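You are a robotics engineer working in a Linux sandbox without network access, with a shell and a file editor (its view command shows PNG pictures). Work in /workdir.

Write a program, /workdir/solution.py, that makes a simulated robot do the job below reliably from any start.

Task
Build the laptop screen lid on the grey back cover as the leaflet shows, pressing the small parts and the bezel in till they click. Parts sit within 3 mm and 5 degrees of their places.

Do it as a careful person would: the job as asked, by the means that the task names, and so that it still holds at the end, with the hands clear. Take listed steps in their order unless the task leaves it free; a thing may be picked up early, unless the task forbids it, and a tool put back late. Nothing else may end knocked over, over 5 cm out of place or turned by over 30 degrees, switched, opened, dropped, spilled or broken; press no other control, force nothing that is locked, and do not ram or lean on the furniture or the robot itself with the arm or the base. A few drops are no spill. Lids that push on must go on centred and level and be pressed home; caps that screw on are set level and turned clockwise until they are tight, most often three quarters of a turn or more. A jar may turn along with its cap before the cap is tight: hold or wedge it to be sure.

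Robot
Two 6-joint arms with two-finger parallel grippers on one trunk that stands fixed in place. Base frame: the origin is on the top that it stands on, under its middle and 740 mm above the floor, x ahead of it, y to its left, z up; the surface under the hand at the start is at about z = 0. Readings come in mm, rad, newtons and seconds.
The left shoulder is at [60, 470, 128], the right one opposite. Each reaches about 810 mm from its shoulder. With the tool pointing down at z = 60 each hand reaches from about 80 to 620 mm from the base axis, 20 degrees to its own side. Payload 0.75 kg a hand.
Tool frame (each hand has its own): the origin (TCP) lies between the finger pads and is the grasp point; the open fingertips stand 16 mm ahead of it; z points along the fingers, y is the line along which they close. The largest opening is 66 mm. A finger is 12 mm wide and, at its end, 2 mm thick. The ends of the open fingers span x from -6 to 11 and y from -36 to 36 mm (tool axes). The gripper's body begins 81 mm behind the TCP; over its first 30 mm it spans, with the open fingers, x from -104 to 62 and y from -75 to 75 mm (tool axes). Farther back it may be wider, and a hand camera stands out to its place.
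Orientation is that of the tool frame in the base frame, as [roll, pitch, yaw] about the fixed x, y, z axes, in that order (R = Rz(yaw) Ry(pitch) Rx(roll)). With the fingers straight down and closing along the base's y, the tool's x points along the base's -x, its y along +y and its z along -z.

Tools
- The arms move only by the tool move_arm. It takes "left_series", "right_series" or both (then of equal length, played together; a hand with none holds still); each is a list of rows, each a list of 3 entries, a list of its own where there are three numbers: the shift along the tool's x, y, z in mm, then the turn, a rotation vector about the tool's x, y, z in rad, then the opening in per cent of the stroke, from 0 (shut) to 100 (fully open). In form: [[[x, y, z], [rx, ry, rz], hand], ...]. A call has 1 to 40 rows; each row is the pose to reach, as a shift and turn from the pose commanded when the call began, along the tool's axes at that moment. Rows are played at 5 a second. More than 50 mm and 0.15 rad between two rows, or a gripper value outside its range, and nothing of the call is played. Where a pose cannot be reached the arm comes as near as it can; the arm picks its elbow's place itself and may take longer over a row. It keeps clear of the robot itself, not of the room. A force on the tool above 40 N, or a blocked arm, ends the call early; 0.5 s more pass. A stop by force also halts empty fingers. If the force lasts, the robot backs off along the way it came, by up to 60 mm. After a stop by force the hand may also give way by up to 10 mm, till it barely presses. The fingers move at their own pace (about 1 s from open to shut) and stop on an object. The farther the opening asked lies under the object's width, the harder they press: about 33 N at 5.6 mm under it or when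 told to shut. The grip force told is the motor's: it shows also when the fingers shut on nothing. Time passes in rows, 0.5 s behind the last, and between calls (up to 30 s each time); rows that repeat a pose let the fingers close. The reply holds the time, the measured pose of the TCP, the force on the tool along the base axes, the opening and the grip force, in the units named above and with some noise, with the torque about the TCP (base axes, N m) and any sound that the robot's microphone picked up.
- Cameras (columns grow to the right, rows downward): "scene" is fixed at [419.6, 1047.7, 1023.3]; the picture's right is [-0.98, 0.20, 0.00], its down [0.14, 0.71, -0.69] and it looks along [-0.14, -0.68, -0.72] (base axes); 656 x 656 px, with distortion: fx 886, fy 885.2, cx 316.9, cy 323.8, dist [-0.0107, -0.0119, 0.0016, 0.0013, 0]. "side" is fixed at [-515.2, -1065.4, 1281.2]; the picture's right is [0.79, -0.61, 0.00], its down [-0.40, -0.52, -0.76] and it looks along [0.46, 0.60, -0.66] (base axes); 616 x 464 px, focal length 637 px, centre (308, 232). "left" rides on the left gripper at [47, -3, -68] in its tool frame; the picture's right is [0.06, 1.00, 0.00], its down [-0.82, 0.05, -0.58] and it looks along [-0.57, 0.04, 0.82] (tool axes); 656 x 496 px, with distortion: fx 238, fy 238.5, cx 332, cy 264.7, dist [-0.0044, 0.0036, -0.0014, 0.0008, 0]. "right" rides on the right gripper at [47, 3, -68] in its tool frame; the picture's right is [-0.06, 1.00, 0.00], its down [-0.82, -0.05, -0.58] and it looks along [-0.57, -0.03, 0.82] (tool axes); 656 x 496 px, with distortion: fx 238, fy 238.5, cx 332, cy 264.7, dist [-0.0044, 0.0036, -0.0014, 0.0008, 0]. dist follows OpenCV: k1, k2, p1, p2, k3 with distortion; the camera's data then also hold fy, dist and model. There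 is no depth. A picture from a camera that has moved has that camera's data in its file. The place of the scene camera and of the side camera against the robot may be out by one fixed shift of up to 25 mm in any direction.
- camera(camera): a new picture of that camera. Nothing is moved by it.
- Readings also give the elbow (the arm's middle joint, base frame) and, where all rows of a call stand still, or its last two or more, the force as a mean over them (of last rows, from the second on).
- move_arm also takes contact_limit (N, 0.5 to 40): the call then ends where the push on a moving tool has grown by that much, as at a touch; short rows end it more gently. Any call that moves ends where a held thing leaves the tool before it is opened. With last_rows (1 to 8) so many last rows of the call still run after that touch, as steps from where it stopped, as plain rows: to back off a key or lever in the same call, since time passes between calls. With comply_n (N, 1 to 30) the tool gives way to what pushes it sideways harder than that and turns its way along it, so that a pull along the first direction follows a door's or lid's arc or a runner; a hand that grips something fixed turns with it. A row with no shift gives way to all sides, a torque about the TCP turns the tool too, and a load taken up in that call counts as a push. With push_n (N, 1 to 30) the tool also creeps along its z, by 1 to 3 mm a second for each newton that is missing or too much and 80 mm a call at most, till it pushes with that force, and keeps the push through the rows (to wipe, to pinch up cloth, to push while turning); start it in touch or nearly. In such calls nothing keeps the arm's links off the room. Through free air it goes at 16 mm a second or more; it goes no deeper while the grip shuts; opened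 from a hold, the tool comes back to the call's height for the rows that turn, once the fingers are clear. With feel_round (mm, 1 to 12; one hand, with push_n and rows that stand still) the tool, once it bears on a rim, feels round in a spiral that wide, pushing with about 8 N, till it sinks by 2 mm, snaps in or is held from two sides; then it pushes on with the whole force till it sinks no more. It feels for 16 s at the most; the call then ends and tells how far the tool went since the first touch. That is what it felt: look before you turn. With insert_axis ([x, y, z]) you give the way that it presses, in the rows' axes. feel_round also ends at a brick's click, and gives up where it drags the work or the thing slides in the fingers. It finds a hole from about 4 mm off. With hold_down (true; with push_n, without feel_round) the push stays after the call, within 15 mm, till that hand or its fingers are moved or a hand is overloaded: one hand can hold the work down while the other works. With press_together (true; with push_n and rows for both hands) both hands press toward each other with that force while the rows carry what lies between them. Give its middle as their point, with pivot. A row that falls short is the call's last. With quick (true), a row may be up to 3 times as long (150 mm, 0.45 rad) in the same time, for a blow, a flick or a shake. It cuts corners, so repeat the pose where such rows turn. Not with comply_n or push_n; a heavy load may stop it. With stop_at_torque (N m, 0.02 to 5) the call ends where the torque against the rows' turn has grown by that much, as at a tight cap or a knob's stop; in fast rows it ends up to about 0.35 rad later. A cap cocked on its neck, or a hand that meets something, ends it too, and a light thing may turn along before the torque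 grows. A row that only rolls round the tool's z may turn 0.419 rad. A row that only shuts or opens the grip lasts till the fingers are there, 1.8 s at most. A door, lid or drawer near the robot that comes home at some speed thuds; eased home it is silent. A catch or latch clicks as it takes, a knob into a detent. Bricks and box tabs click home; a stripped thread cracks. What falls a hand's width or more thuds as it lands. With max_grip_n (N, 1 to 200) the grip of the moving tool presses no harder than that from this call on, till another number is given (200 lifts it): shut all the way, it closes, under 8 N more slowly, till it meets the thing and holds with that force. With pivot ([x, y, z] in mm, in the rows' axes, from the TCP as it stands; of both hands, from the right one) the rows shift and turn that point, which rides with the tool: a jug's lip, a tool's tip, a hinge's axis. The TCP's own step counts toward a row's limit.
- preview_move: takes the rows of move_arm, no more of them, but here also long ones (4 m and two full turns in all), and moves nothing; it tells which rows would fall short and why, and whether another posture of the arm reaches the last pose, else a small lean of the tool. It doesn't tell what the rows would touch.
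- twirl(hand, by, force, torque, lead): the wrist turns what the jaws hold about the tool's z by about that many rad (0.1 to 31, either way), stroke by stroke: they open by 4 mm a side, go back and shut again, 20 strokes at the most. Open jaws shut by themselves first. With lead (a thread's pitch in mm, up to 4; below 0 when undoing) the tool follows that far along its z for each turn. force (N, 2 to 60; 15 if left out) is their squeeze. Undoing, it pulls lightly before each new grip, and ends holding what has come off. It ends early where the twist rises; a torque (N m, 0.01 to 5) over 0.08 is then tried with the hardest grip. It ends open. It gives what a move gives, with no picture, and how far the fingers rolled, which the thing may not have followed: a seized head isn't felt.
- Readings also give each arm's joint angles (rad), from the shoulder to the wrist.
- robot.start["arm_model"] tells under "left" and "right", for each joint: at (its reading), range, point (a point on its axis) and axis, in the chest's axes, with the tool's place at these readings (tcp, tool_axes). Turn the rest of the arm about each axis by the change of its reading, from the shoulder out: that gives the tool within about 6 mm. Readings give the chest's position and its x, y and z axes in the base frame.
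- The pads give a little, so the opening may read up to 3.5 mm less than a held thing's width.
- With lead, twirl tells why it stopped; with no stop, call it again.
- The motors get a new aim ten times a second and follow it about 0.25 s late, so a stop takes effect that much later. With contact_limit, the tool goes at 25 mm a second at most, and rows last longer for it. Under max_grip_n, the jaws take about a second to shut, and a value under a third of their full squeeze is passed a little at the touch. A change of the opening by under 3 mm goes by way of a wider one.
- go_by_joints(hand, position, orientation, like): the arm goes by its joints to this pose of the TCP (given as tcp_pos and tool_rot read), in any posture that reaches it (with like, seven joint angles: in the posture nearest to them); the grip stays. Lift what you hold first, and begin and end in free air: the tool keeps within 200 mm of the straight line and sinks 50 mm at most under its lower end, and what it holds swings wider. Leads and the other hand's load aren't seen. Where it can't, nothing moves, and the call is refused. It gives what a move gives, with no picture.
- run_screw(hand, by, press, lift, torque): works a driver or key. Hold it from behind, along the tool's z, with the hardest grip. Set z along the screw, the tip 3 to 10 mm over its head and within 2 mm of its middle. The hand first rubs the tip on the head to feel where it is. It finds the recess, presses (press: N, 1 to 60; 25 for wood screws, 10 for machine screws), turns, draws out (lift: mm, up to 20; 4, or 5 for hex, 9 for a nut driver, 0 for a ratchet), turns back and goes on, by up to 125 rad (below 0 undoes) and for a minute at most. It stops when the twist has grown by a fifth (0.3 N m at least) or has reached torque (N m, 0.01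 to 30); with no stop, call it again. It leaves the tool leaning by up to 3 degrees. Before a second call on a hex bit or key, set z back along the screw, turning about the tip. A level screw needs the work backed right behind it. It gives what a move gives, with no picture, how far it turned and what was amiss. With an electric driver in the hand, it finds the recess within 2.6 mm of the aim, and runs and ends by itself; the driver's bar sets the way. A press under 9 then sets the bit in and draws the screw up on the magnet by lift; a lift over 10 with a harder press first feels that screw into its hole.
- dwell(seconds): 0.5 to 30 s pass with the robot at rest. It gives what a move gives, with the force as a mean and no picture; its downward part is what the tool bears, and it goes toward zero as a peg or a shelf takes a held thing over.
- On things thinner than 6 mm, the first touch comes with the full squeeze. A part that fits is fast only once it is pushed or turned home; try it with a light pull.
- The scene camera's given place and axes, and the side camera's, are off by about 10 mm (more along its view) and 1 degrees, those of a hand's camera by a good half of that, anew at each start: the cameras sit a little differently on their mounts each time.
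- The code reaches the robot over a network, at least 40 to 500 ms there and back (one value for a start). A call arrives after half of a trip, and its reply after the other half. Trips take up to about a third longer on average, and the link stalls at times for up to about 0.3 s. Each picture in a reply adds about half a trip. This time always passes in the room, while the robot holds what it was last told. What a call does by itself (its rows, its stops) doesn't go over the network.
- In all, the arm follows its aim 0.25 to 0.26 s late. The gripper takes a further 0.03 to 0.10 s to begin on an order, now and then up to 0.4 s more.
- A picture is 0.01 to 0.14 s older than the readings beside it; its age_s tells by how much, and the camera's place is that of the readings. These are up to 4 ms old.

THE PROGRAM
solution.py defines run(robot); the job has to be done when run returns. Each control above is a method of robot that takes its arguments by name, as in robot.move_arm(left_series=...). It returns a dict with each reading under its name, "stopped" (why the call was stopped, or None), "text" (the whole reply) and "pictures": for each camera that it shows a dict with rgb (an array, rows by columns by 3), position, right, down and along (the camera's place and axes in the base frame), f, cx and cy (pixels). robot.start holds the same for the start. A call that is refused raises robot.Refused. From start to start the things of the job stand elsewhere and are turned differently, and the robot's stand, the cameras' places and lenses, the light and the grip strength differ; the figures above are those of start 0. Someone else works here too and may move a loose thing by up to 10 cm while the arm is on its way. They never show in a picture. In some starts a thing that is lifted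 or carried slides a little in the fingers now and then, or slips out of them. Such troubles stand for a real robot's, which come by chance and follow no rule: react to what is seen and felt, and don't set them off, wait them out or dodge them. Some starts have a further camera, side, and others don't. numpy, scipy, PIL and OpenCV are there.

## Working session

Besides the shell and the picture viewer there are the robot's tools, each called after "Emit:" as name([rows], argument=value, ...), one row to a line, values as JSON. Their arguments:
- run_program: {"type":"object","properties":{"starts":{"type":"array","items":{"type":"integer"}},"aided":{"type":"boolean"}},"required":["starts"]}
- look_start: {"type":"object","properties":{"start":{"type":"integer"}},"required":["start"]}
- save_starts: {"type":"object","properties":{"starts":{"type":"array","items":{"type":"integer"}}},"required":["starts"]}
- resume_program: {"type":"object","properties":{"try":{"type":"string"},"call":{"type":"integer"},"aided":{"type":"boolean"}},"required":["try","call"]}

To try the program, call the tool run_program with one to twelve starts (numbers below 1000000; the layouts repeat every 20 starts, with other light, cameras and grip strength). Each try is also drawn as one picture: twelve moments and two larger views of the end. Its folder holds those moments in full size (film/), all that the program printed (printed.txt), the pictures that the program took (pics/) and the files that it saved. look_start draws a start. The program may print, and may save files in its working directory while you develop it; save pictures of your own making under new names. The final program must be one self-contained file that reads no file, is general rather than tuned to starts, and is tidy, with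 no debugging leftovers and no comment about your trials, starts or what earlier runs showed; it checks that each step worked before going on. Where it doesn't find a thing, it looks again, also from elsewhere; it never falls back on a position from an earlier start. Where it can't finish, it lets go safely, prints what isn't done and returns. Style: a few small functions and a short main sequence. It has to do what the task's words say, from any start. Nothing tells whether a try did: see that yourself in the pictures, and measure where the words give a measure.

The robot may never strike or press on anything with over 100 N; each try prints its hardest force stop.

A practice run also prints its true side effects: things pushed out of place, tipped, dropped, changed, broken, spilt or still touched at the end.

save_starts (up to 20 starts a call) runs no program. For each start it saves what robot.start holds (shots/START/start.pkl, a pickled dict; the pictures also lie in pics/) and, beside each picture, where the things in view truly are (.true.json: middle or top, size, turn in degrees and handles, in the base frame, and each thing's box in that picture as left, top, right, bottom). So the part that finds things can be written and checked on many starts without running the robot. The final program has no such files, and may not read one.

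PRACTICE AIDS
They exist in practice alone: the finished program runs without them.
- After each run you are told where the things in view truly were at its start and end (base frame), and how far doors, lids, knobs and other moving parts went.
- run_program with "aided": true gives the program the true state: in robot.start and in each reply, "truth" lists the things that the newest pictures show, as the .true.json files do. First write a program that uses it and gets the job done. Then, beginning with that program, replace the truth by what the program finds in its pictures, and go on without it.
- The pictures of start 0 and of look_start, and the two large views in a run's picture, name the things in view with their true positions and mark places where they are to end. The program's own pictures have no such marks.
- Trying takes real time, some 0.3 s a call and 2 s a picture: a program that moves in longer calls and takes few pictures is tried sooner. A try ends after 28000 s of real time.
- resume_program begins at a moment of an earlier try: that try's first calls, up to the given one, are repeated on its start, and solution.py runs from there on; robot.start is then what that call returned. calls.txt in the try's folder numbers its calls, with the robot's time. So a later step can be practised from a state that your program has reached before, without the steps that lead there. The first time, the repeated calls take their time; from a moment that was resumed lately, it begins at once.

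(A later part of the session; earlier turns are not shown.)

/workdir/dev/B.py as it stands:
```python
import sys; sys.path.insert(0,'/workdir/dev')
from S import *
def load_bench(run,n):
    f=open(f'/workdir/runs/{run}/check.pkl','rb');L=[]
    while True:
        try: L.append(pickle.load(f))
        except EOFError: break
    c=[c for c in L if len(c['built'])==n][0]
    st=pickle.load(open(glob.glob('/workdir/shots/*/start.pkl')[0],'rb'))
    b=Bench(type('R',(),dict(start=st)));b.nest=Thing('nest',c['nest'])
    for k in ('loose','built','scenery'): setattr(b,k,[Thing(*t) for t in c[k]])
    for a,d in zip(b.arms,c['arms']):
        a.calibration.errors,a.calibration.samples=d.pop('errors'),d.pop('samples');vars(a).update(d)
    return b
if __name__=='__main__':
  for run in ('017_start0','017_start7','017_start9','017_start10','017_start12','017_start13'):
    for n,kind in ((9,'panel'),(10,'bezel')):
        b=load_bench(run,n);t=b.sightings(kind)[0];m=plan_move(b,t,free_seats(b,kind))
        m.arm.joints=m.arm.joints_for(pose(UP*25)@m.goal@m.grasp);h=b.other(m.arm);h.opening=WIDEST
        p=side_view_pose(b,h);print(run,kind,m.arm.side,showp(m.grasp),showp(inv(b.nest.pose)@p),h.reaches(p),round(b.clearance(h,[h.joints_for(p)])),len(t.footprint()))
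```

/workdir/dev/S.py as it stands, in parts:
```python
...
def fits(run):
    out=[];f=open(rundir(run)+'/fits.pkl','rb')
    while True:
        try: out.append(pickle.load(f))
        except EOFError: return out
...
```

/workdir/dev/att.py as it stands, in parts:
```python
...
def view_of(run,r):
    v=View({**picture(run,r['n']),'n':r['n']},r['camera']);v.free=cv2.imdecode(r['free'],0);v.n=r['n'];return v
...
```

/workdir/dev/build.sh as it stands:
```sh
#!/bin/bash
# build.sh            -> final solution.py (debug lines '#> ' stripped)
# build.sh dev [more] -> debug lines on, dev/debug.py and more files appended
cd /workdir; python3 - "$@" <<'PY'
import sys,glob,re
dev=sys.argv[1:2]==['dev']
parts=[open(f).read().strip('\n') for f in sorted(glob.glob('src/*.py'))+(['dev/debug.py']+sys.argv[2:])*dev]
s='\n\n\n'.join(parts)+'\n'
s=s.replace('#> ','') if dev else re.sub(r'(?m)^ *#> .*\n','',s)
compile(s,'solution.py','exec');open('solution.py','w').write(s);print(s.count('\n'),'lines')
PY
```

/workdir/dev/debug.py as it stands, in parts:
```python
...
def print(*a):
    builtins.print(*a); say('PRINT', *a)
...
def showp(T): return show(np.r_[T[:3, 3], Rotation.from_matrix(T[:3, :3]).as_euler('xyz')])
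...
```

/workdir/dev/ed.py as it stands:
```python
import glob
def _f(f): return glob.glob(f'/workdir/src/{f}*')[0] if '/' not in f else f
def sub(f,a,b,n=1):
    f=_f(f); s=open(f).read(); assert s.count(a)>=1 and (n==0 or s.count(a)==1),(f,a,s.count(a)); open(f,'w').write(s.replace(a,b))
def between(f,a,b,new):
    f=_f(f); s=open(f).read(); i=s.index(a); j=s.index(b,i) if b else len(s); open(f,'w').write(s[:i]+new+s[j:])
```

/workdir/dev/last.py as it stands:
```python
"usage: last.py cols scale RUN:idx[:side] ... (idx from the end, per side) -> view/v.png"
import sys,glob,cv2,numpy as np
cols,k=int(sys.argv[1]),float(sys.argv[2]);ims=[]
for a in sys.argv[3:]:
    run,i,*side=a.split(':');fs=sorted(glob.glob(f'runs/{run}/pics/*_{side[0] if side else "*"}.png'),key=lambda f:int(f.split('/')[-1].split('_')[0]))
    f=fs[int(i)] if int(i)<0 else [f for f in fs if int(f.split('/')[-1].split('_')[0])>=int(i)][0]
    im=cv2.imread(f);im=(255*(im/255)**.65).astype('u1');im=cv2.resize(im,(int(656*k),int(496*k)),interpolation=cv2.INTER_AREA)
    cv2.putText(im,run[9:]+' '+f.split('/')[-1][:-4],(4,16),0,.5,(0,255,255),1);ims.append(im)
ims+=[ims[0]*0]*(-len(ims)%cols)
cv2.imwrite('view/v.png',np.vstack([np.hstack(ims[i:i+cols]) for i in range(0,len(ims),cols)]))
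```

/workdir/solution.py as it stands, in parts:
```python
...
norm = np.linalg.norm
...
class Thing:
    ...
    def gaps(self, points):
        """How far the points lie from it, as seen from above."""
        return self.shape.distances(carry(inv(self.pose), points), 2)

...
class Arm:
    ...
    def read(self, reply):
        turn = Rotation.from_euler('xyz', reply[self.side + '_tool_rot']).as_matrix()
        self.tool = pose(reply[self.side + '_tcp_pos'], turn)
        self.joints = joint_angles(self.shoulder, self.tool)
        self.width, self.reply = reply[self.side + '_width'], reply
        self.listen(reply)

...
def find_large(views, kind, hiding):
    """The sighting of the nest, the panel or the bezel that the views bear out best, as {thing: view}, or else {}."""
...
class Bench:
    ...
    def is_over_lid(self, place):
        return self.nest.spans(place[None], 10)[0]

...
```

```bash
cd /workdir && grep -E "^\[(38[6-9]|39[0-8]|410|75[0-6]) " runs/041_start126/out.txt | grep -E "large|see bezel|travel" | cut -c1-140; grep -n "def find_large" -A34 src/50_search.py; grep -n "def follow_clues" -A22 src/65_survey.py
```

```text
[386 812s] travel right [328.2 -75.9 193.7   0.  -17.2  55.8] [29.] off [0, 0]
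[388 818s]   large bezel 388 0.68 537 [383.5  -6.3  12.7  -0.5   0.9  -2. ]
[388 818s]   large bezel 388 0.68 513 [380.8  -6.   14.2   1.2  -0.5 178.2]
[388 818s]   large bezel 388 0.49 402 [411.6  -8.8  -2.    0.4 -13.  177.7]
[388 818s]   large bezel 388 0.42 372 [417.4  -9.   -1.1  -0.2  -1.5  -1.7]
[388 818s] travel right [ 275.  -470.   200.     0.     0.    -1.4] [146.] off [0, 0]
[389 823s] travel left [466.8  -9.2  60.3   0.5  11.2  88.2] [40.] off [0, 0]
[391 828s]  see bezel 391 0.48/145 [ 1.1 -3.3  1.8 -0.5  1.  -0. ] [  4.6   0.2  14.2   1.2  -0.5 179.2]
[391 828s]  see bezel 391 0.51/163 [ 4.8 -3.3 -0.3 -0.1  0.   0.4] [  9.5  -3.1  14.    1.4  -0.5 179.6]
[391 828s] travel left [471.6 -12.4  60.6  -0.5 -21.4 -91.3] [35.] off [0, 0]
[393 835s]  see bezel 393 0.65/215 [ 3.3  1.2 -4.1  0.8 -0.3  0.5] [  12.7   -1.8    9.8    0.5   -0.2 -179.9]
[393 835s]  see bezel 393 0.63/208 [-0.   0.2 -0.1 -0.   0.1  0.2] [  12.7   -1.6    9.7    0.6   -0.2 -179.8]
[393 835s] travel left [474.9  -9.7  56.1   0.3  10.6  89.2] [36.] off [0, 0]
[395 842s]  see bezel 395 0.64/200 [-0.3  2.1 -0.4  0.2  0.1 -0.3] [ 12.3   0.5   9.3   0.4  -0.4 179.9]
[395 842s]  see bezel 395 0.64/202 [-0.   0.3 -0.2  0.   0.1 -0.1] [ 12.3   0.8   9.2   0.3  -0.5 179.8]
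[395 842s] travel left [474.5  -8.4  55.8  -0.5 -20.3 -91. ] [36.] off [0, 0]
[397 849s]  see bezel 397 0.56/179 [-0.  -2.1  0.2 -0.5 -0.3  0.2] [ 12.3   0.8   9.2   0.3  -0.5 179.8]
[397 849s]  see bezel 397 0.56/181 [-0.1 -3.   0.1 -0.4 -0.2  0.3] [  12.2   -2.2    9.3    0.7   -0.3 -179.8]
[410 868s] travel left [474.2 -11.2  55.4  -0.6 -21.  -90.4] [31.] off [0, 0]
[750 1446s] travel right [ 275.  -470.   200.     0.     0.    47.4] [29.] off [0, 0]
[751 1450s] travel left [339.2  58.8 198.1   0.  -17.2 -55.7] [109.] off [0, 0]
[753 1454s]   large bezel 753 0.8 642 [385.4  -6.3  12.9  -0.2   1.1  -1.4]
[753 1454s]   large bezel 753 0.67 524 [385.6  -6.3  13.4   0.   -1.3 178.6]
[753 1454s]   large bezel 753 0.28 212 [418.   -7.1  16.4  -4.9   5.6 177.4]
[753 1454s]   large bezel 753 0.32 241 [419.2  -6.6  20.    5.7  -6.9  -1.7]
[753 1454s] travel left [275.  470.  200.    0.    0.    3.3] [128.] off [0, 0]
[754 1460s] travel right [299.6  -4.2  60.5   1.1   0.2  88.6] [39.] off [0, 0]
[756 1464s]  see bezel 756 0.61/245 [-0.2  0.5 -1.7 -0.1  0.6  0.2] [ 9.2 -0.  12.9 -0.2  1.1 -0.4]
[756 1464s]  see bezel 756 0.58/231 [-0.8 -0.4 -0.9 -0.3  0.7 -0. ] [ 8.4 -0.5 12.  -0.5  1.8 -0.5]
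86:def find_large(views, kind, hiding):
87-    """The sighting of the nest, the panel or the bezel that the views bear out best, as {thing: view}, or else {}."""
88-    height, yaws, turns, least = ((0, np.arange(-20, 21, 2.5), [0], .45) if kind == 'nest' else
89-                                  (12, np.arange(0, 180, 3), [0, np.pi], .62))
90-
91-    def sighting(frame, view):
92-        thing = Thing(kind, frame, spread_of(6, 8, .05, .04))
93-        fit = thing.measure(view, hiding, 4, (16, 8, 4, 3), 0)
94-        #> say('  large', kind, view.n, round(fit.score, 2), round(fit.support), showp(thing.pose))
95-        thing.clarity = (fit.score - least + .1) * np.sqrt(fit.support)
96-        return thing, fit.score > least and fit.support > 120
97-
98-    def evidence(thing):
99-        others = [view for view in views if view is not found[thing] and view.shows(thing.points()).mean() > .3]
100-        return thing.clarity + sum(max(sighting(thing.pose, view)[0].clarity, 0) for view in others)
101-
102-    matches = [(*match, view) for view in views for match in match_large(view, kind, hiding, height, rad(yaws))]
103-    found = {}
104-    for (_, frame, view), turn in itertools.product(sorted(matches, key=lambda match: -match[0])[:5], turns):
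105-        thing, good = sighting(frame @ flat(0, 0, 0, turn), view)
106-        if good:
107-            found[thing] = view
108-    return {thing: found[thing] for thing in sorted(found, key=evidence)[-1:]}
109-
110-
111-@functools.lru_cache(None)
112-def small_stencil(kind, rolls):
113-    """Some points inside a small thing and on its outline, with the directions there. A hinge's arm counts less."""
114-    shape, dice = shape_of(kind, rolls), np.random.default_rng(0)
115-    points, directions = outline(kind, 1.5, rolls)
116-    anywhere = dice.uniform(shape.low.min(0), shape.high.max(0), (2000, 3))
117-    weights = np.maximum(norm(points, axis=1), 35 if 'hinge' in kind else 200) ** -2
118-    chosen = dice.choice(len(points), 70, len(points) < 70, weights / weights.sum())
119-    return anywhere[shape.distances(anywhere, 2) == 0][:30], points[chosen], directions[chosen]
120-
101:def follow_clues(bench, kind, count=1):
102-    """Looks where things lay before, the latest first, till so many of that kind are seen beyond doubt."""
103-    def missing():
104-        return sum(thing.clarity > 1.5 for thing in bench.credible(kind)) < count
105-
106-    while bench.clues and missing():
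107-        place = bench.clues.pop()
108-        for number in range(3):
109-            if missing():
110-                bench.notice([view_from_above(bench, place, 300 if kind in LARGE else 250, number)])
111-
112-
113-def look_over(bench):
114-    """Finds the loose panel or bezel afresh if a move has failed beside it: it may lie otherwise than was thought."""
115-    for move, large in itertools.product(bench.failed[-1:], bench.sightings(*LARGE)):
116-        if large.gaps(move.origin[None, :3, 3])[0] < 80 and not bench.is_over_lid(large.place):
117-            views = [view_from_above(bench, large.place, 300, number) for number in range(2)]
118-            for found in find_large(views, large.kind, bench.scenery):
119-                bench.strike_off(large)
120-                bench.loose.append(found)
121-
122-
123-def look_everywhere(bench, kind, sign):
```

```bash
cd /workdir && python3 - <<'E'
import sys; sys.path.insert(0,'dev')
from ed import *
sub('65',"""        if large.gaps(move.origin[None, :3, 3])[0] < 80 and not bench.is_over_lid(large.place):
""","""        stuck = move.thing is large and norm(move.origin[:3, 3] - large.place) < 20
        if stuck or (large.gaps(move.origin[None, :3, 3])[0] < 80 and not bench.is_over_lid(large.place)):
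""")
E
cd dev && cat > t_or.py <<'E'
from B import *
run='041_start126';F=fits(run);b=load_bench(run,10)
vs=[view_of(run,[e for e in F if e['n']==n and e['label']=='loose'][0]) for n in (388,753)]
for t in find_large(vs,'bezel',b.scenery): print(showp(t.pose))
E
python3 t_or.py; cd .. && ./dev/build.sh && python3 -c "import ast;ast.parse(open('solution.py').read())" && python3 -c "import solution" && grep -c '#>' solution.py; cp solution.py dev/final_042.py; rm -rf dev/src_042; cp -r src dev/src_042
```

```text
[383.5  -6.3  12.7  -0.5   0.9  -2. ]
2093 lines
0
```

Emit:
run_program(starts=[324,325,326,327,328,329,330,331,332,333,334,335])

```text
start 324: the program ran to its end; ended at 1246 s after 587 calls; force stops 0; side effects: none; picture: runs/042_start324/film.png
truly, at the start (base frame, mm): new display panel middle [290.0, 145.0, 25.0], turned -21.0 degrees; left lid hinge middle [468.0, 101.0, 5.0], turned -180.0 degrees; hinge cap middle [164.0, -45.0, 4.0], turned 70.0 degrees; copper aerial middle [390.0, 225.0, 3.0], turned -54.0 degrees; white wire clip middle [109.0, -111.0, 3.0], turned 18.0 degrees; right lid hinge middle [468.0, -100.0, 5.0], turned 0.0 degrees; hinge cap middle [103.0, 58.0, 4.0], turned -81.0 degrees; copper aerial middle [238.0, -237.0, 3.0], turned 16.0 degrees; white wire clip middle [462.0, -329.0, 3.0], turned -81.0 degrees; green webcam board middle [89.0, 198.0, 3.0], turned -107.0 degrees; pink microphone middle [156.0, -237.0, 3.0], turned -96.0 degrees; gold lid catch middle [361.0, -345.0, 3.0], turned 25.0 degrees; new black bezel middle [328.0, -365.0, 17.0], turned 0.0 degrees; red bumper middle [487.0, 235.0, 4.0], turned 23.0 degrees; red bumper middle [320.0, -247.0, 4.0], turned 121.0 degrees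; grey back cover middle [313.0, 0.0, 11.0], turned -90.0 degrees
truly, at the end (base frame, mm): new display panel middle [316.0, 0.0, 23.0], turned -90.0 degrees; left lid hinge middle [258.0, 115.0, 14.0], turned -90.0 degrees; hinge cap middle [203.0, -113.0, 16.0], turned -90.0 degrees; copper aerial middle [404.0, 85.0, 12.0], turned -89.0 degrees; white wire clip middle [225.0, -56.0, 12.0], turned -90.0 degrees; right lid hinge middle [259.0, -116.0, 14.0], turned -90.0 degrees; hinge cap middle [202.0, 111.0, 16.0], turned -90.0 degrees; copper aerial middle [405.0, -85.0, 12.0], turned -90.0 degrees; white wire clip middle [224.0, 54.0, 12.0], turned 90.0 degrees; green webcam board middle [405.0, 0.0, 12.0], turned 90.0 degrees; pink microphone middle [404.0, 46.0, 12.0], turned 90.0 degrees; gold lid catch middle [405.0, -46.0, 12.0], turned -89.0 degrees; new black bezel middle [313.0, 0.0, 14.0], turned -90.0 degrees; red bumper middle [402.0, 126.0, 18.0], turned -89.0 degrees; red bumper middle [404.0, -126.0, 18.0], turned 90.0 degrees; thumb nut middle [338.0, 732.0, 63.0], turned -90.0 degrees

start 325: the program ran to its end; ended at 976 s after 534 calls; force stops 0; side effects: none; picture: runs/042_start325/film.png
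truly, at the start (base frame, mm): new display panel middle [360.0, 388.0, 22.0], turned 171.0 degrees; left lid hinge middle [468.0, 51.0, 5.0], turned -180.0 degrees; hinge cap middle [134.0, 17.0, 4.0], turned 146.0 degrees; copper aerial middle [192.0, 222.0, 3.0], turned -72.0 degrees; white wire clip middle [170.0, -171.0, 3.0], turned 33.0 degrees; right lid hinge middle [523.0, -368.0, 5.0], turned -97.0 degrees; hinge cap middle [233.0, -249.0, 4.0], turned 41.0 degrees; copper aerial middle [182.0, -270.0, 3.0], turned 77.0 degrees; white wire clip middle [351.0, -264.0, 3.0], turned 142.0 degrees; green webcam board middle [263.0, 179.0, 3.0], turned -43.0 degrees; pink microphone middle [335.0, -365.0, 3.0], turned -87.0 degrees; gold lid catch middle [460.0, -194.0, 3.0], turned 77.0 degrees; new black bezel middle [328.0, -415.0, 17.0], turned 0.0 degrees; red bumper middle [86.0, -17.0, 4.0], turned -33.0 degrees; red bumper middle [419.0, -274.0, 4.0], turned 73.0 degrees; grey back cover middle [313.0, -50.0, 11.0], turned -90.0 degrees
truly, at the end (base frame, mm): new display panel middle [317.0, -50.0, 23.0], turned -90.0 degrees; left lid hinge middle [258.0, 65.0, 14.0], turned -90.0 degrees; hinge cap middle [202.0, 61.0, 16.0], turned 90.0 degrees; copper aerial middle [404.0, 35.0, 12.0], turned 91.0 degrees; white wire clip middle [225.0, -106.0, 12.0], turned -90.0 degrees; right lid hinge middle [259.0, -166.0, 14.0], turned -90.0 degrees; hinge cap middle [203.0, -163.0, 16.0], turned -90.0 degrees; copper aerial middle [405.0, -135.0, 12.0], turned -90.0 degrees; white wire clip middle [224.0, 4.0, 12.0], turned 90.0 degrees; green webcam board middle [405.0, -50.0, 12.0], turned 90.0 degrees; pink microphone middle [404.0, -4.0, 12.0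], turned 90.0 degrees; new black bezel middle [313.0, -50.0, 14.0], turned -90.0 degrees; red bumper middle [403.0, 76.0, 18.0], turned 90.0 degrees; red bumper middle [404.0, -176.0, 18.0], turned -90.0 degrees; thumb nut middle [338.0, 682.0, 63.0], turned -90.0 degrees; red brace middle [338.0, 750.0, 52.0], turned -90.0 degrees

start 326: the program ran to its end; ended at 1048 s after 557 calls; force stops 0; side effects: none; picture: runs/042_start326/film.png
truly, at the start (base frame, mm): new display panel middle [297.0, 242.0, 25.0], turned 61.0 degrees; left lid hinge middle [518.0, 100.0, 5.0], turned -180.0 degrees; hinge cap middle [193.0, 109.0, 4.0], turned 47.0 degrees; copper aerial middle [518.0, -8.0, 3.0], turned -10.0 degrees; white wire clip middle [159.0, 57.0, 3.0], turned -57.0 degrees; right lid hinge middle [518.0, -100.0, 5.0], turned 0.0 degrees; hinge cap middle [247.0, -212.0, 4.0], turned -117.0 degrees; copper aerial middle [344.0, -362.0, 3.0], turned 83.0 degrees; white wire clip middle [171.0, -49.0, 3.0], turned 1.0 degrees; green webcam board middle [514.0, 247.0, 3.0], turned -148.0 degrees; pink microphone middle [403.0, -325.0, 3.0], turned -92.0 degrees; gold lid catch middle [437.0, -219.0, 3.0], turned 103.0 degrees; new black bezel middle [378.0, -365.0, 17.0], turned 0.0 degrees; red bumper middle [126.0, -17.0, 4.0], turned -151.0 degrees; red bumper middle [374.0, -239.0, 4.0], turned -170.0 degrees; grey back cover middle [363.0, 0.0, 11.0], turned -90.0 degrees
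truly, at the end (base frame, mm): new display panel middle [367.0, 0.0, 23.0], turned -90.0 degrees; left lid hinge middle [309.0, 115.0, 14.0], turned -90.0 degrees; hinge cap middle [253.0, 112.0, 16.0], turned -90.0 degrees; white wire clip middle [274.0, -55.0, 12.0], turned -90.0 degrees; right lid hinge middle [309.0, -116.0, 14.0], turned -90.0 degrees; hinge cap middle [253.0, -112.0, 16.0], turned 90.0 degrees; copper aerial middle [454.0, -86.0, 12.0], turned 90.0 degrees; white wire clip middle [275.0, 55.0, 12.0], turned 90.0 degrees; green webcam board middle [455.0, -1.0, 12.0], turned -91.0 degrees; new black bezel middle [363.0, 0.0, 14.0], turned -90.0 degrees; red bumper middle [454.0, 125.0, 18.0], turned 90.0 degrees; red bumper middle [453.0, -127.0, 18.0], turned 90.0 degrees; drive caddy middle [388.0, 800.0, 43.0], turned -90.0 degrees; blue air duct middle [411.0, 800.0, 27.0], turned -90.0 degrees; open computer case middle [388.0, 800.0, 32.0], turned -90.0 degrees
the webcam is not where it was seen

start 327: the program ran to its end; ended at 1308 s after 674 calls; force stops 0; side effects: none; picture: runs/042_start327/film.png
truly, at the start (base frame, mm): new display panel middle [319.0, -16.0, 25.0], turned -19.0 degrees; left lid hinge middle [518.0, 50.0, 5.0], turned -180.0 degrees; hinge cap middle [432.0, 149.0, 4.0], turned 154.0 degrees; copper aerial middle [382.0, 161.0, 3.0], turned 156.0 degrees; white wire clip middle [544.0, 232.0, 3.0], turned 124.0 degrees; right lid hinge middle [518.0, -150.0, 5.0], turned 0.0 degrees; hinge cap middle [251.0, -279.0, 4.0], turned -151.0 degrees; copper aerial middle [340.0, -255.0, 3.0], turned -74.0 degrees; white wire clip middle [332.0, -356.0, 3.0], turned 18.0 degrees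; green webcam board middle [239.0, 148.0, 3.0], turned -14.0 degrees; pink microphone middle [334.0, -471.0, 3.0], turned 24.0 degrees; gold lid catch middle [406.0, -279.0, 3.0], turned -148.0 degrees; new black bezel middle [378.0, -415.0, 17.0], turned 0.0 degrees; red bumper middle [194.0, -39.0, 4.0], turned -49.0 degrees; red bumper middle [390.0, -400.0, 4.0], turned -38.0 degrees; grey back cover middle [363.0, -50.0, 11.0], turned -90.0 degrees
truly, at the end (base frame, mm): new display panel middle [367.0, -49.0, 23.0], turned -90.0 degrees; left lid hinge middle [308.0, 66.0, 14.0], turned -90.0 degrees; hinge cap middle [252.0, 62.0, 16.0], turned 90.0 degrees; copper aerial middle [454.0, 36.0, 12.0], turned -90.0 degrees; white wire clip middle [275.0, -105.0, 12.0], turned 90.0 degrees; right lid hinge middle [309.0, -165.0, 14.0], turned -89.0 degrees; hinge cap middle [253.0, -162.0, 16.0], turned 91.0 degrees; copper aerial middle [455.0, -134.0, 12.0], turned -90.0 degrees; white wire clip middle [274.0, 5.0, 12.0], turned -90.0 degrees; green webcam board middle [455.0, -49.0, 12.0], turned -90.0 degrees; pink microphone middle [454.0, -3.0, 12.0], turned 89.0 degrees; gold lid catch middle [455.0, -95.0, 12.0], turned 90.0 degrees; new black bezel middle [363.0, -50.0, 14.0], turned -90.0 degrees; red bumper middle [454.0, -175.0, 18.0], turned -90.0 degrees; red bumper middle [453.0, 77.0, 18.0], turned -90.0 degrees; thumb nut middle [388.0, 682.0, 63.0], turned -90.0 degrees
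the panel is not where it was seen
the panel does not sit in its seat

start 328: the program ran to its end; ended at 982 s after 480 calls; force stops 0; side effects: none; picture: runs/042_start328/film.png
truly, at the start (base frame, mm): new display panel middle [403.0, 396.0, 20.0], turned -85.0 degrees; left lid hinge middle [518.0, 100.0, 5.0], turned -180.0 degrees; hinge cap middle [428.0, 211.0, 4.0], turned -112.0 degrees; copper aerial middle [176.0, 267.0, 3.0], turned 13.0 degrees; white wire clip middle [147.0, 35.0, 3.0], turned -123.0 degrees; right lid hinge middle [518.0, -100.0, 5.0], turned 0.0 degrees; hinge cap middle [345.0, -335.0, 4.0], turned -149.0 degrees; copper aerial middle [119.0, -175.0, 3.0], turned 160.0 degrees; white wire clip middle [341.0, -246.0, 3.0], turned -93.0 degrees; green webcam board middle [212.0, 47.0, 3.0], turned 95.0 degrees; pink microphone middle [396.0, -256.0, 3.0], turned 174.0 degrees; gold lid catch middle [424.0, -201.0, 3.0], turned 154.0 degrees; new black bezel middle [377.0, -382.0, 14.0], turned -2.0 degrees; red bumper middle [276.0, 211.0, 4.0], turned -148.0 degrees; red bumper middle [305.0, -187.0, 4.0], turned 164.0 degrees; grey back cover middle [363.0, 0.0, 11.0], turned -90.0 degrees
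truly, at the end (base frame, mm): new display panel middle [367.0, 0.0, 23.0], turned -90.0 degrees; left lid hinge middle [309.0, 115.0, 14.0], turned -90.0 degrees; copper aerial middle [454.0, 85.0, 12.0], turned -89.0 degrees; white wire clip middle [274.0, 55.0, 12.0], turned -90.0 degrees; right lid hinge middle [309.0, -116.0, 14.0], turned -90.0 degrees; hinge cap middle [253.0, -113.0, 16.0], turned 90.0 degrees; copper aerial middle [455.0, -85.0, 12.0], turned -90.0 degrees; white wire clip middle [274.0, -55.0, 12.0], turned -90.0 degrees; green webcam board middle [455.0, 0.0, 12.0], turned 90.0 degrees; pink microphone middle [454.0, 46.0, 12.0], turned -90.0 degrees; new black bezel middle [363.0, 0.0, 14.0], turned -90.0 degrees; red bumper middle [453.0, 126.0, 18.0], turned 90.0 degrees; red bumper middle [454.0, -126.0, 18.0], turned 90.0 degrees; thumb nut middle [388.0, 732.0, 63.0], turned -90.0 degrees; red brace middle [388.0, 800.0, 52.0], turned -90.0 degrees; drive caddy middle [388.0, 800.0, 43.0], turned -90.0 degrees
the aerial is not where it was seen

start 329: the program ran to its end; ended at 1190 s after 570 calls; force stops 0; side effects: none; picture: runs/042_start329/film.png
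truly, at the start (base frame, mm): new display panel middle [235.0, 320.0, 21.0], turned -5.0 degrees; left lid hinge middle [518.0, 100.0, 5.0], turned -180.0 degrees; hinge cap middle [188.0, -125.0, 4.0], turned -58.0 degrees; copper aerial middle [491.0, 257.0, 3.0], turned -73.0 degrees; white wire clip middle [408.0, 277.0, 3.0], turned 135.0 degrees; right lid hinge middle [281.0, -189.0, 5.0], turned -90.0 degrees; hinge cap middle [204.0, 31.0, 4.0], turned 168.0 degrees; copper aerial middle [518.0, -322.0, 3.0], turned 67.0 degrees; white wire clip middle [515.0, -236.0, 3.0], turned 88.0 degrees; green webcam board middle [192.0, 136.0, 3.0], turned 17.0 degrees; pink microphone middle [155.0, -169.0, 3.0], turned 89.0 degrees; gold lid catch middle [423.0, -192.0, 3.0], turned -79.0 degrees; new black bezel middle [342.0, -389.0, 14.0], turned 1.0 degrees; red bumper middle [200.0, -56.0, 4.0], turned 165.0 degrees; red bumper middle [441.0, -300.0, 4.0], turned -60.0 degrees; grey back cover middle [363.0, 0.0, 11.0], turned -90.0 degrees
truly, at the end (base frame, mm): new display panel middle [366.0, 0.0, 23.0], turned -90.0 degrees; left lid hinge middle [308.0, 115.0, 14.0], turned -90.0 degrees; hinge cap middle [253.0, -113.0, 16.0], turned -90.0 degrees; copper aerial middle [454.0, 85.0, 12.0], turned -89.0 degrees; right lid hinge middle [309.0, -116.0, 14.0], turned -89.0 degrees; hinge cap middle [252.0, 111.0, 16.0], turned 90.0 degrees; copper aerial middle [455.0, -85.0, 12.0], turned 90.0 degrees; green webcam board middle [454.0, 0.0, 12.0], turned -90.0 degrees; new black bezel middle [363.0, 0.0, 14.0], turned -90.0 degrees; red bumper middle [453.0, 126.0, 18.0], turned 90.0 degrees; red bumper middle [454.0, -126.0, 18.0], turned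 -90.0 degrees; thumb nut middle [388.0, 732.0, 63.0], turned -90.0 degrees; red brace middle [388.0, 800.0, 52.0], turned -90.0 degrees; drive caddy middle [388.0, 800.0, 43.0], turned -90.0 degrees; blue air duct middle [411.0, 800.0, 27.0], turned -90.0 degrees; open computer case middle [388.0, 800.0, 32.0], turned -90.0 degrees
the bumper does not sit in its seat

start 330: the program ran to its end; ended at 1025 s after 556 calls; force stops 0; side effects: none; picture: runs/042_start330/film.png
truly, at the start (base frame, mm): new display panel middle [321.0, 162.0, 26.0], turned 127.0 degrees; left lid hinge middle [518.0, 151.0, 5.0], turned -180.0 degrees; hinge cap middle [169.0, 69.0, 4.0], turned 61.0 degrees; copper aerial middle [156.0, 181.0, 3.0], turned 165.0 degrees; white wire clip middle [528.0, 368.0, 3.0], turned 163.0 degrees; right lid hinge middle [518.0, -50.0, 5.0], turned 0.0 degrees; hinge cap middle [146.0, 7.0, 4.0], turned -10.0 degrees; copper aerial middle [416.0, -272.0, 3.0], turned 137.0 degrees; white wire clip middle [211.0, 88.0, 3.0], turned -135.0 degrees; green webcam board middle [188.0, 282.0, 3.0], turned 178.0 degrees; pink microphone middle [296.0, -145.0, 3.0], turned -104.0 degrees; gold lid catch middle [206.0, -129.0, 3.0], turned -169.0 degrees; new black bezel middle [378.0, -315.0, 17.0], turned 0.0 degrees; red bumper middle [83.0, 91.0, 4.0], turned -104.0 degrees; red bumper middle [180.0, -98.0, 4.0], turned -66.0 degrees; grey back cover middle [363.0, 50.0, 11.0], turned -90.0 degrees
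truly, at the end (base frame, mm): new display panel middle [366.0, 51.0, 23.0], turned -90.0 degrees; left lid hinge middle [309.0, 166.0, 14.0], turned -90.0 degrees; hinge cap middle [252.0, -61.0, 16.0], turned -90.0 degrees; copper aerial middle [455.0, 135.0, 12.0], turned 90.0 degrees; white wire clip middle [275.0, 106.0, 12.0], turned 90.0 degrees; right lid hinge middle [308.0, -65.0, 14.0], turned -90.0 degrees; hinge cap middle [253.0, 163.0, 16.0], turned -91.0 degrees; copper aerial middle [454.0, -35.0, 12.0], turned -91.0 degrees; white wire clip middle [274.0, -4.0, 12.0], turned -90.0 degrees; green webcam board middle [455.0, 50.0, 12.0], turned 90.0 degrees; pink microphone middle [455.0, 96.0, 12.0], turned -90.0 degrees; gold lid catch middle [454.0, 4.0, 12.0], turned -91.0 degrees; new black bezel middle [363.0, 51.0, 14.0], turned -90.0 degrees; red bumper middle [454.0, 176.0, 18.0], turned 90.0 degrees; red bumper middle [453.0, -76.0, 18.0], turned 88.0 degrees; red brace middle [388.0, 850.0, 52.0], turned -90.0 degrees

start 331: the program ran to its end; ended at 1432 s after 635 calls; force stops 0; side effects: none; picture: runs/042_start331/film.png
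truly, at the start (base frame, mm): new display panel middle [330.0, 192.0, 26.0], turned -43.0 degrees; left lid hinge middle [468.0, 151.0, 5.0], turned -180.0 degrees; hinge cap middle [93.0, 39.0, 4.0], turned -150.0 degrees; copper aerial middle [315.0, 337.0, 3.0], turned -50.0 degrees; right lid hinge middle [468.0, -50.0, 5.0], turned 0.0 degrees; hinge cap middle [303.0, -155.0, 4.0], turned -122.0 degrees; copper aerial middle [441.0, -215.0, 3.0], turned -119.0 degrees; white wire clip middle [264.0, -179.0, 3.0], turned -46.0 degrees; green webcam board middle [80.0, 183.0, 3.0], turned -20.0 degrees; pink microphone middle [412.0, -158.0, 3.0], turned 12.0 degrees; gold lid catch middle [117.0, -213.0, 3.0], turned -79.0 degrees; new black bezel middle [328.0, -315.0, 17.0], turned 0.0 degrees; red bumper middle [147.0, -50.0, 4.0], turned 107.0 degrees; red bumper middle [202.0, -194.0, 4.0], turned 80.0 degrees; grey back cover middle [313.0, 50.0, 11.0], turned -90.0 degrees; screen lid leaflet middle [601.0, 34.0, 133.0], turned -90.0 degrees
truly, at the end (base frame, mm): new display panel middle [317.0, 50.0, 23.0], turned -90.0 degrees; left lid hinge middle [259.0, 165.0, 14.0], turned -91.0 degrees; hinge cap middle [203.0, 162.0, 16.0], turned 89.0 degrees; copper aerial middle [405.0, 135.0, 12.0], turned -90.0 degrees; right lid hinge middle [259.0, -66.0, 14.0], turned -90.0 degrees; hinge cap middle [203.0, -62.0, 16.0], turned 90.0 degrees; copper aerial middle [405.0, -35.0, 12.0], turned 89.0 degrees; green webcam board middle [405.0, 50.0, 12.0], turned -90.0 degrees; pink microphone middle [405.0, 96.0, 12.0], turned 90.0 degrees; new black bezel middle [314.0, 50.0, 14.0], turned -90.0 degrees; red bumper middle [403.0, 176.0, 18.0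], turned 91.0 degrees; thumb nut middle [338.0, 782.0, 63.0], turned -90.0 degrees; red brace middle [338.0, 850.0, 52.0], turned -90.0 degrees; drive caddy middle [338.0, 850.0, 43.0], turned -90.0 degrees; blue air duct middle [360.0, 850.0, 27.0], turned -90.0 degrees; open computer case middle [338.0, 850.0, 32.0], turned -90.0 degrees
the fingers did not get down beside the aerial
the catch is not where it was seen

start 332: the program ran to its end; ended at 1101 s after 588 calls; force stops 0; side effects: none; picture: runs/042_start332/film.png
truly, at the start (base frame, mm): new display panel middle [321.0, 421.0, 24.0], turned 140.0 degrees; left lid hinge middle [141.0, 69.0, 5.0], turned -152.0 degrees; hinge cap middle [393.0, 225.0, 4.0], turned -178.0 degrees; copper aerial middle [295.0, 210.0, 3.0], turned 111.0 degrees; right lid hinge middle [518.0, -100.0, 5.0], turned 0.0 degrees; hinge cap middle [404.0, -288.0, 4.0], turned 80.0 degrees; copper aerial middle [147.0, -87.0, 3.0], turned -112.0 degrees; white wire clip middle [193.0, -69.0, 3.0], turned -25.0 degrees; green webcam board middle [533.0, 273.0, 3.0], turned -100.0 degrees; pink microphone middle [355.0, -296.0, 3.0], turned -18.0 degrees; gold lid catch middle [315.0, -231.0, 3.0], turned 161.0 degrees; new black bezel middle [378.0, -365.0, 17.0], turned 0.0 degrees; red bumper middle [245.0, 178.0, 4.0], turned -149.0 degrees; red bumper middle [346.0, -219.0, 4.0], turned 40.0 degrees; grey back cover middle [363.0, 0.0, 11.0], turned -90.0 degrees; screen lid leaflet middle [649.0, 0.0, 133.0], turned -90.0 degrees
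truly, at the end (base frame, mm): new display panel middle [367.0, 1.0, 23.0], turned -90.0 degrees; left lid hinge middle [309.0, 116.0, 14.0], turned -91.0 degrees; hinge cap middle [253.0, 112.0, 16.0], turned 90.0 degrees; copper aerial middle [455.0, 85.0, 12.0], turned 90.0 degrees; right lid hinge middle [309.0, -115.0, 14.0], turned -90.0 degrees; hinge cap middle [253.0, -112.0, 16.0], turned -90.0 degrees; copper aerial middle [455.0, -85.0, 12.0], turned 90.0 degrees; green webcam board middle [455.0, 0.0, 12.0], turned -90.0 degrees; new black bezel middle [364.0, 0.0, 14.0], turned -90.0 degrees; red bumper middle [453.0, 126.0, 18.0], turned 90.0 degrees; red bumper middle [454.0, -126.0, 18.0], turned -90.0 degrees; thumb nut middle [388.0, 732.0, 63.0], turned -90.0 degrees; red brace middle [388.0, 800.0, 52.0], turned -90.0 degrees; drive caddy middle [388.0, 800.0, 43.0], turned -90.0 degrees; blue air duct middle [410.0, 800.0, 27.0], turned -90.0 degrees; open computer case middle [388.0, 800.0, 32.0], turned -90.0 degrees
the clip is not in the fingers as it should be

start 333: the program ran to its end; ended at 1105 s after 559 calls; force stops 0; side effects: none; picture: runs/042_start333/film.png
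truly, at the start (base frame, mm): new display panel middle [326.0, -20.0, 25.0], turned 43.0 degrees; left lid hinge middle [468.0, 51.0, 5.0], turned -180.0 degrees; hinge cap middle [490.0, 319.0, 4.0], turned 136.0 degrees; copper aerial middle [323.0, 175.0, 3.0], turned 149.0 degrees; white wire clip middle [366.0, 244.0, 3.0], turned -83.0 degrees; right lid hinge middle [468.0, -150.0, 5.0], turned 0.0 degrees; hinge cap middle [278.0, -263.0, 4.0], turned -62.0 degrees; copper aerial middle [522.0, -313.0, 3.0], turned 117.0 degrees; white wire clip middle [418.0, -237.0, 3.0], turned -156.0 degrees; green webcam board middle [423.0, 182.0, 3.0], turned -176.0 degrees; pink microphone middle [137.0, -145.0, 3.0], turned -177.0 degrees; gold lid catch middle [338.0, -440.0, 3.0], turned -89.0 degrees; new black bezel middle [328.0, -423.0, 17.0], turned 0.0 degrees; red bumper middle [83.0, 22.0, 4.0], turned 94.0 degrees; red bumper middle [435.0, -279.0, 4.0], turned 168.0 degrees; grey back cover middle [313.0, -50.0, 11.0], turned -90.0 degrees
truly, at the end (base frame, mm): new display panel middle [316.0, -50.0, 23.0], turned -90.0 degrees; left lid hinge middle [258.0, 65.0, 14.0], turned -90.0 degrees; hinge cap middle [202.0, 62.0, 16.0], turned 89.0 degrees; copper aerial middle [404.0, 34.0, 12.0], turned 90.0 degrees; white wire clip middle [224.0, 5.0, 12.0], turned 90.0 degrees; right lid hinge middle [258.0, -166.0, 14.0], turned -90.0 degrees; hinge cap middle [202.0, -162.0, 16.0], turned -90.0 degrees; copper aerial middle [404.0, -136.0, 12.0], turned 90.0 degrees; white wire clip middle [223.0, -105.0, 12.0], turned -90.0 degrees; green webcam board middle [404.0, -51.0, 12.0], turned -89.0 degrees; pink microphone middle [404.0, -5.0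, 12.0], turned -90.0 degrees; gold lid catch middle [404.0, -97.0, 12.0], turned 90.0 degrees; new black bezel middle [313.0, -50.0, 14.0], turned -90.0 degrees; red bumper middle [403.0, 75.0, 18.0], turned -90.0 degrees; red bumper middle [402.0, -177.0, 18.0], turned 90.0 degrees; thumb nut middle [338.0, 682.0, 63.0], turned -90.0 degrees
the webcam is not where it was seen

start 334: the program ran to its end; ended at 1210 s after 533 calls; force stops 0; side effects: none; picture: runs/042_start334/film.png
truly, at the start (base frame, mm): new display panel middle [364.0, -11.0, 27.0], turned 46.0 degrees; left lid hinge middle [518.0, 0.0, 5.0], turned -180.0 degrees; hinge cap middle [183.0, 148.0, 4.0], turned -40.0 degrees; copper aerial middle [417.0, 309.0, 3.0], turned 74.0 degrees; white wire clip middle [210.0, 44.0, 3.0], turned -75.0 degrees; right lid hinge middle [518.0, -200.0, 5.0], turned 0.0 degrees; hinge cap middle [184.0, -109.0, 4.0], turned -81.0 degrees; copper aerial middle [181.0, -221.0, 3.0], turned -104.0 degrees; white wire clip middle [449.0, -312.0, 3.0], turned -107.0 degrees; green webcam board middle [141.0, 48.0, 3.0], turned 59.0 degrees; pink microphone middle [213.0, -269.0, 3.0], turned 35.0 degrees; gold lid catch middle [380.0, -317.0, 3.0], turned -86.0 degrees; new black bezel middle [378.0, -465.0, 17.0], turned 0.0 degrees; red bumper middle [364.0, 237.0, 4.0], turned 117.0 degrees; red bumper middle [553.0, -371.0, 4.0], turned -143.0 degrees; grey back cover middle [363.0, -100.0, 11.0], turned -90.0 degrees
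truly, at the end (base frame, mm): new display panel middle [367.0, -101.0, 23.0], turned -90.0 degrees; left lid hinge middle [309.0, 15.0, 14.0], turned -90.0 degrees; hinge cap middle [253.0, 11.0, 16.0], turned -90.0 degrees; copper aerial middle [455.0, -15.0, 12.0], turned -90.0 degrees; white wire clip middle [275.0, -156.0, 12.0], turned -90.0 degrees; right lid hinge middle [309.0, -216.0, 14.0], turned -89.0 degrees; hinge cap middle [253.0, -213.0, 16.0], turned -90.0 degrees; copper aerial middle [455.0, -185.0, 12.0], turned 90.0 degrees; white wire clip middle [274.0, -46.0, 12.0], turned 90.0 degrees; green webcam board middle [455.0, -100.0, 12.0], turned -90.0 degrees; pink microphone middle [455.0, -54.0, 12.0], turned -90.0 degrees; new black bezel middle [364.0, -101.0, 14.0], turned -90.0 degrees; red bumper middle [453.0, 26.0, 18.0], turned 90.0 degrees; red bumper middle [454.0, -226.0, 18.0], turned 90.0 degrees; thumb nut middle [388.0, 632.0, 63.0], turned -90.0 degrees; red brace middle [388.0, 700.0, 52.0], turned -90.0 degrees
the right hinge is not where it was seen

start 335: the program ran to its end; ended at 1212 s after 639 calls; force stops 0; side effects: none; picture: runs/042_start335/film.png
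truly, at the start (base frame, mm): new display panel middle [247.0, 241.0, 23.0], turned -125.0 degrees; left lid hinge middle [518.0, 1.0, 5.0], turned -180.0 degrees; hinge cap middle [278.0, 122.0, 4.0], turned -90.0 degrees; copper aerial middle [417.0, 152.0, 3.0], turned 85.0 degrees; white wire clip middle [483.0, 100.0, 3.0], turned 42.0 degrees; right lid hinge middle [581.0, -386.0, 5.0], turned 87.0 degrees; hinge cap middle [133.0, -115.0, 4.0], turned 161.0 degrees; copper aerial middle [489.0, -466.0, 3.0], turned 63.0 degrees; white wire clip middle [385.0, -291.0, 3.0], turned 12.0 degrees; green webcam board middle [122.0, 167.0, 3.0], turned -104.0 degrees; pink microphone middle [373.0, -541.0, 3.0], turned -68.0 degrees; gold lid catch middle [109.0, -214.0, 3.0], turned 101.0 degrees; new black bezel middle [378.0, -478.0, 14.0], turned -1.0 degrees; red bumper middle [343.0, -420.0, 4.0], turned -59.0 degrees; grey back cover middle [363.0, -100.0, 11.0], turned -90.0 degrees; screen lid leaflet middle [649.0, -100.0, 133.0], turned -90.0 degrees
truly, at the end (base frame, mm): new display panel middle [367.0, -100.0, 23.0], turned -90.0 degrees; left lid hinge middle [308.0, 15.0, 14.0], turned -89.0 degrees; hinge cap middle [253.0, -213.0, 16.0], turned -90.0 degrees; copper aerial middle [454.0, -15.0, 12.0], turned -90.0 degrees; white wire clip middle [274.0, -156.0, 12.0], turned -89.0 degrees; right lid hinge middle [309.0, -216.0, 14.0], turned -90.0 degrees; hinge cap middle [252.0, 11.0, 16.0], turned 90.0 degrees; copper aerial middle [455.0, -185.0, 12.0], turned -90.0 degrees; white wire clip middle [274.0, -46.0, 12.0], turned 91.0 degrees; green webcam board middle [454.0, -100.0, 12.0], turned -90.0 degrees; new black bezel middle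 [363.0, -100.0, 14.0], turned -90.0 degrees; red bumper middle [452.0, 26.0, 18.0], turned 90.0 degrees; red bumper middle [454.0, -226.0, 18.0], turned -90.0 degrees; thumb nut middle [388.0, 632.0, 63.0], turned -90.0 degrees; red brace middle [388.0, 700.0, 52.0], turned -90.0 degrees; drive caddy middle [388.0, 700.0, 43.0], turned -90.0 degrees
the fingers did not get down beside the aerial
the fingers met something over the aerial
```

```bash
cd /workdir && ls runs/042_start328/film && python3 dev/last.py 3 0.8 042_start328:-1:left 042_start328:-1:right 042_start328:-6:left 042_start331:-1:left 042_start331:-1:right 042_start331:-2:right; python3 -c "
import cv2;print(cv2.imread('runs/042_start328/film.png').shape)"
```

```text
00_0s.png
01_24s.png
02_85s.png
03_111s.png
04_188s.png
05_236s.png
06_325s.png
07_411s.png
08_513s.png
09_638s.png
10_833s.png
11_982s.png
(1000, 1280, 3)
```

View /workdir/view/v.png

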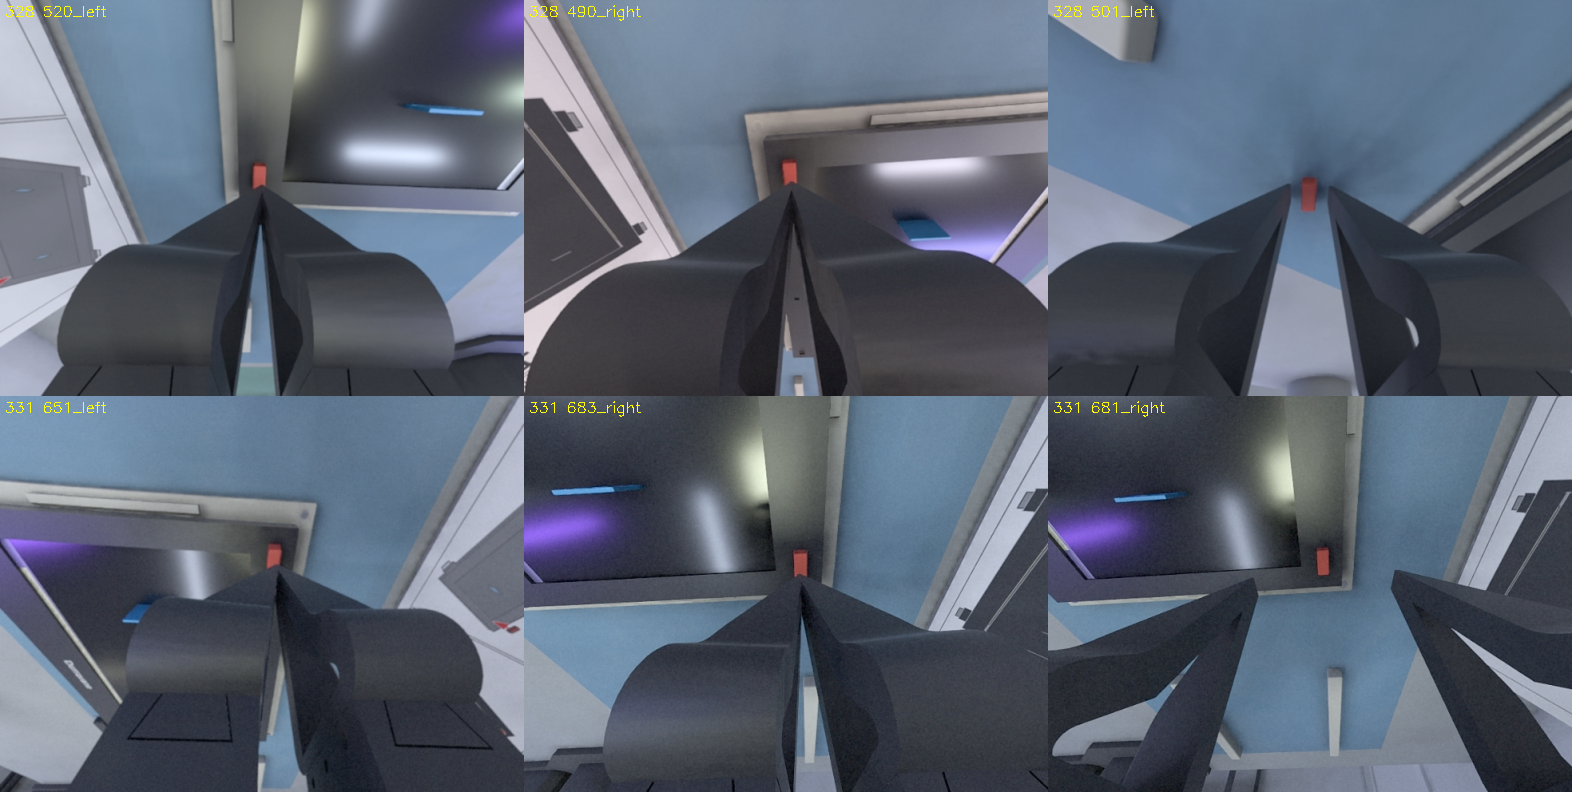

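View /workdir/runs/042_start328/film.png

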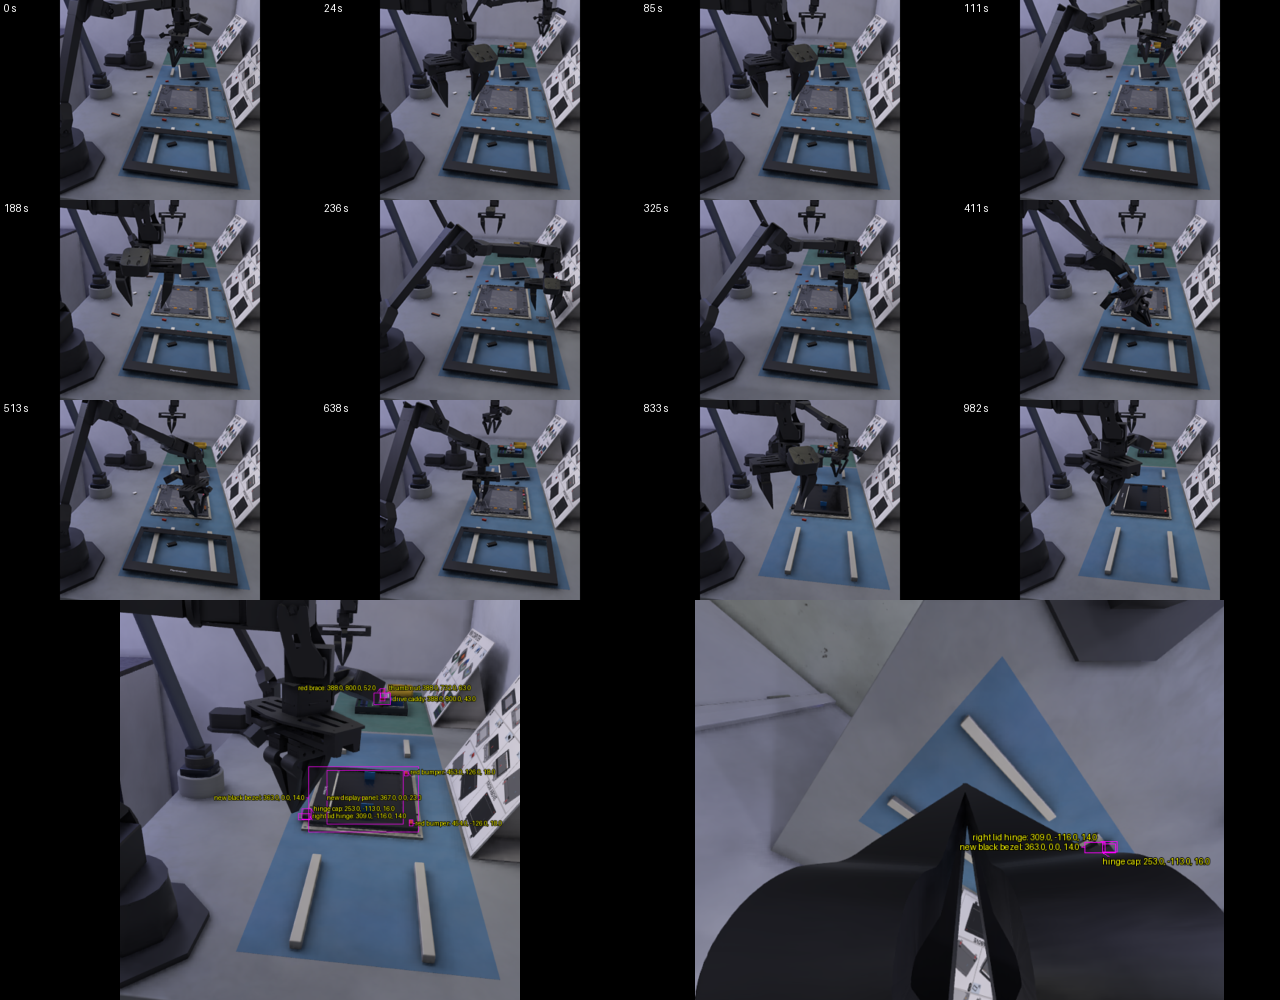

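```bash
cd /workdir && ls runs/042_start328/pics | grep png | tail -32 | tr '\n' ' '; python3 dev/last.py 3 0.8 042_start328:-8:left 042_start328:-9:left 042_start328:-7:left
```

```text
398_right.png 399_left.png 406_right.png 407_left.png 410_right.png 418_right.png 421_right.png 425_right.png 427_right.png 431_right.png 438_right.png 442_left.png 445_left.png 448_left.png 450_left.png 453_left.png 455_left.png 462_left.png 466_right.png 469_right.png 475_right.png 477_right.png 481_right.png 488_right.png 490_right.png 498_left.png 501_left.png 504_left.png 507_left.png 511_left.png 518_left.png 520_left.png 
```

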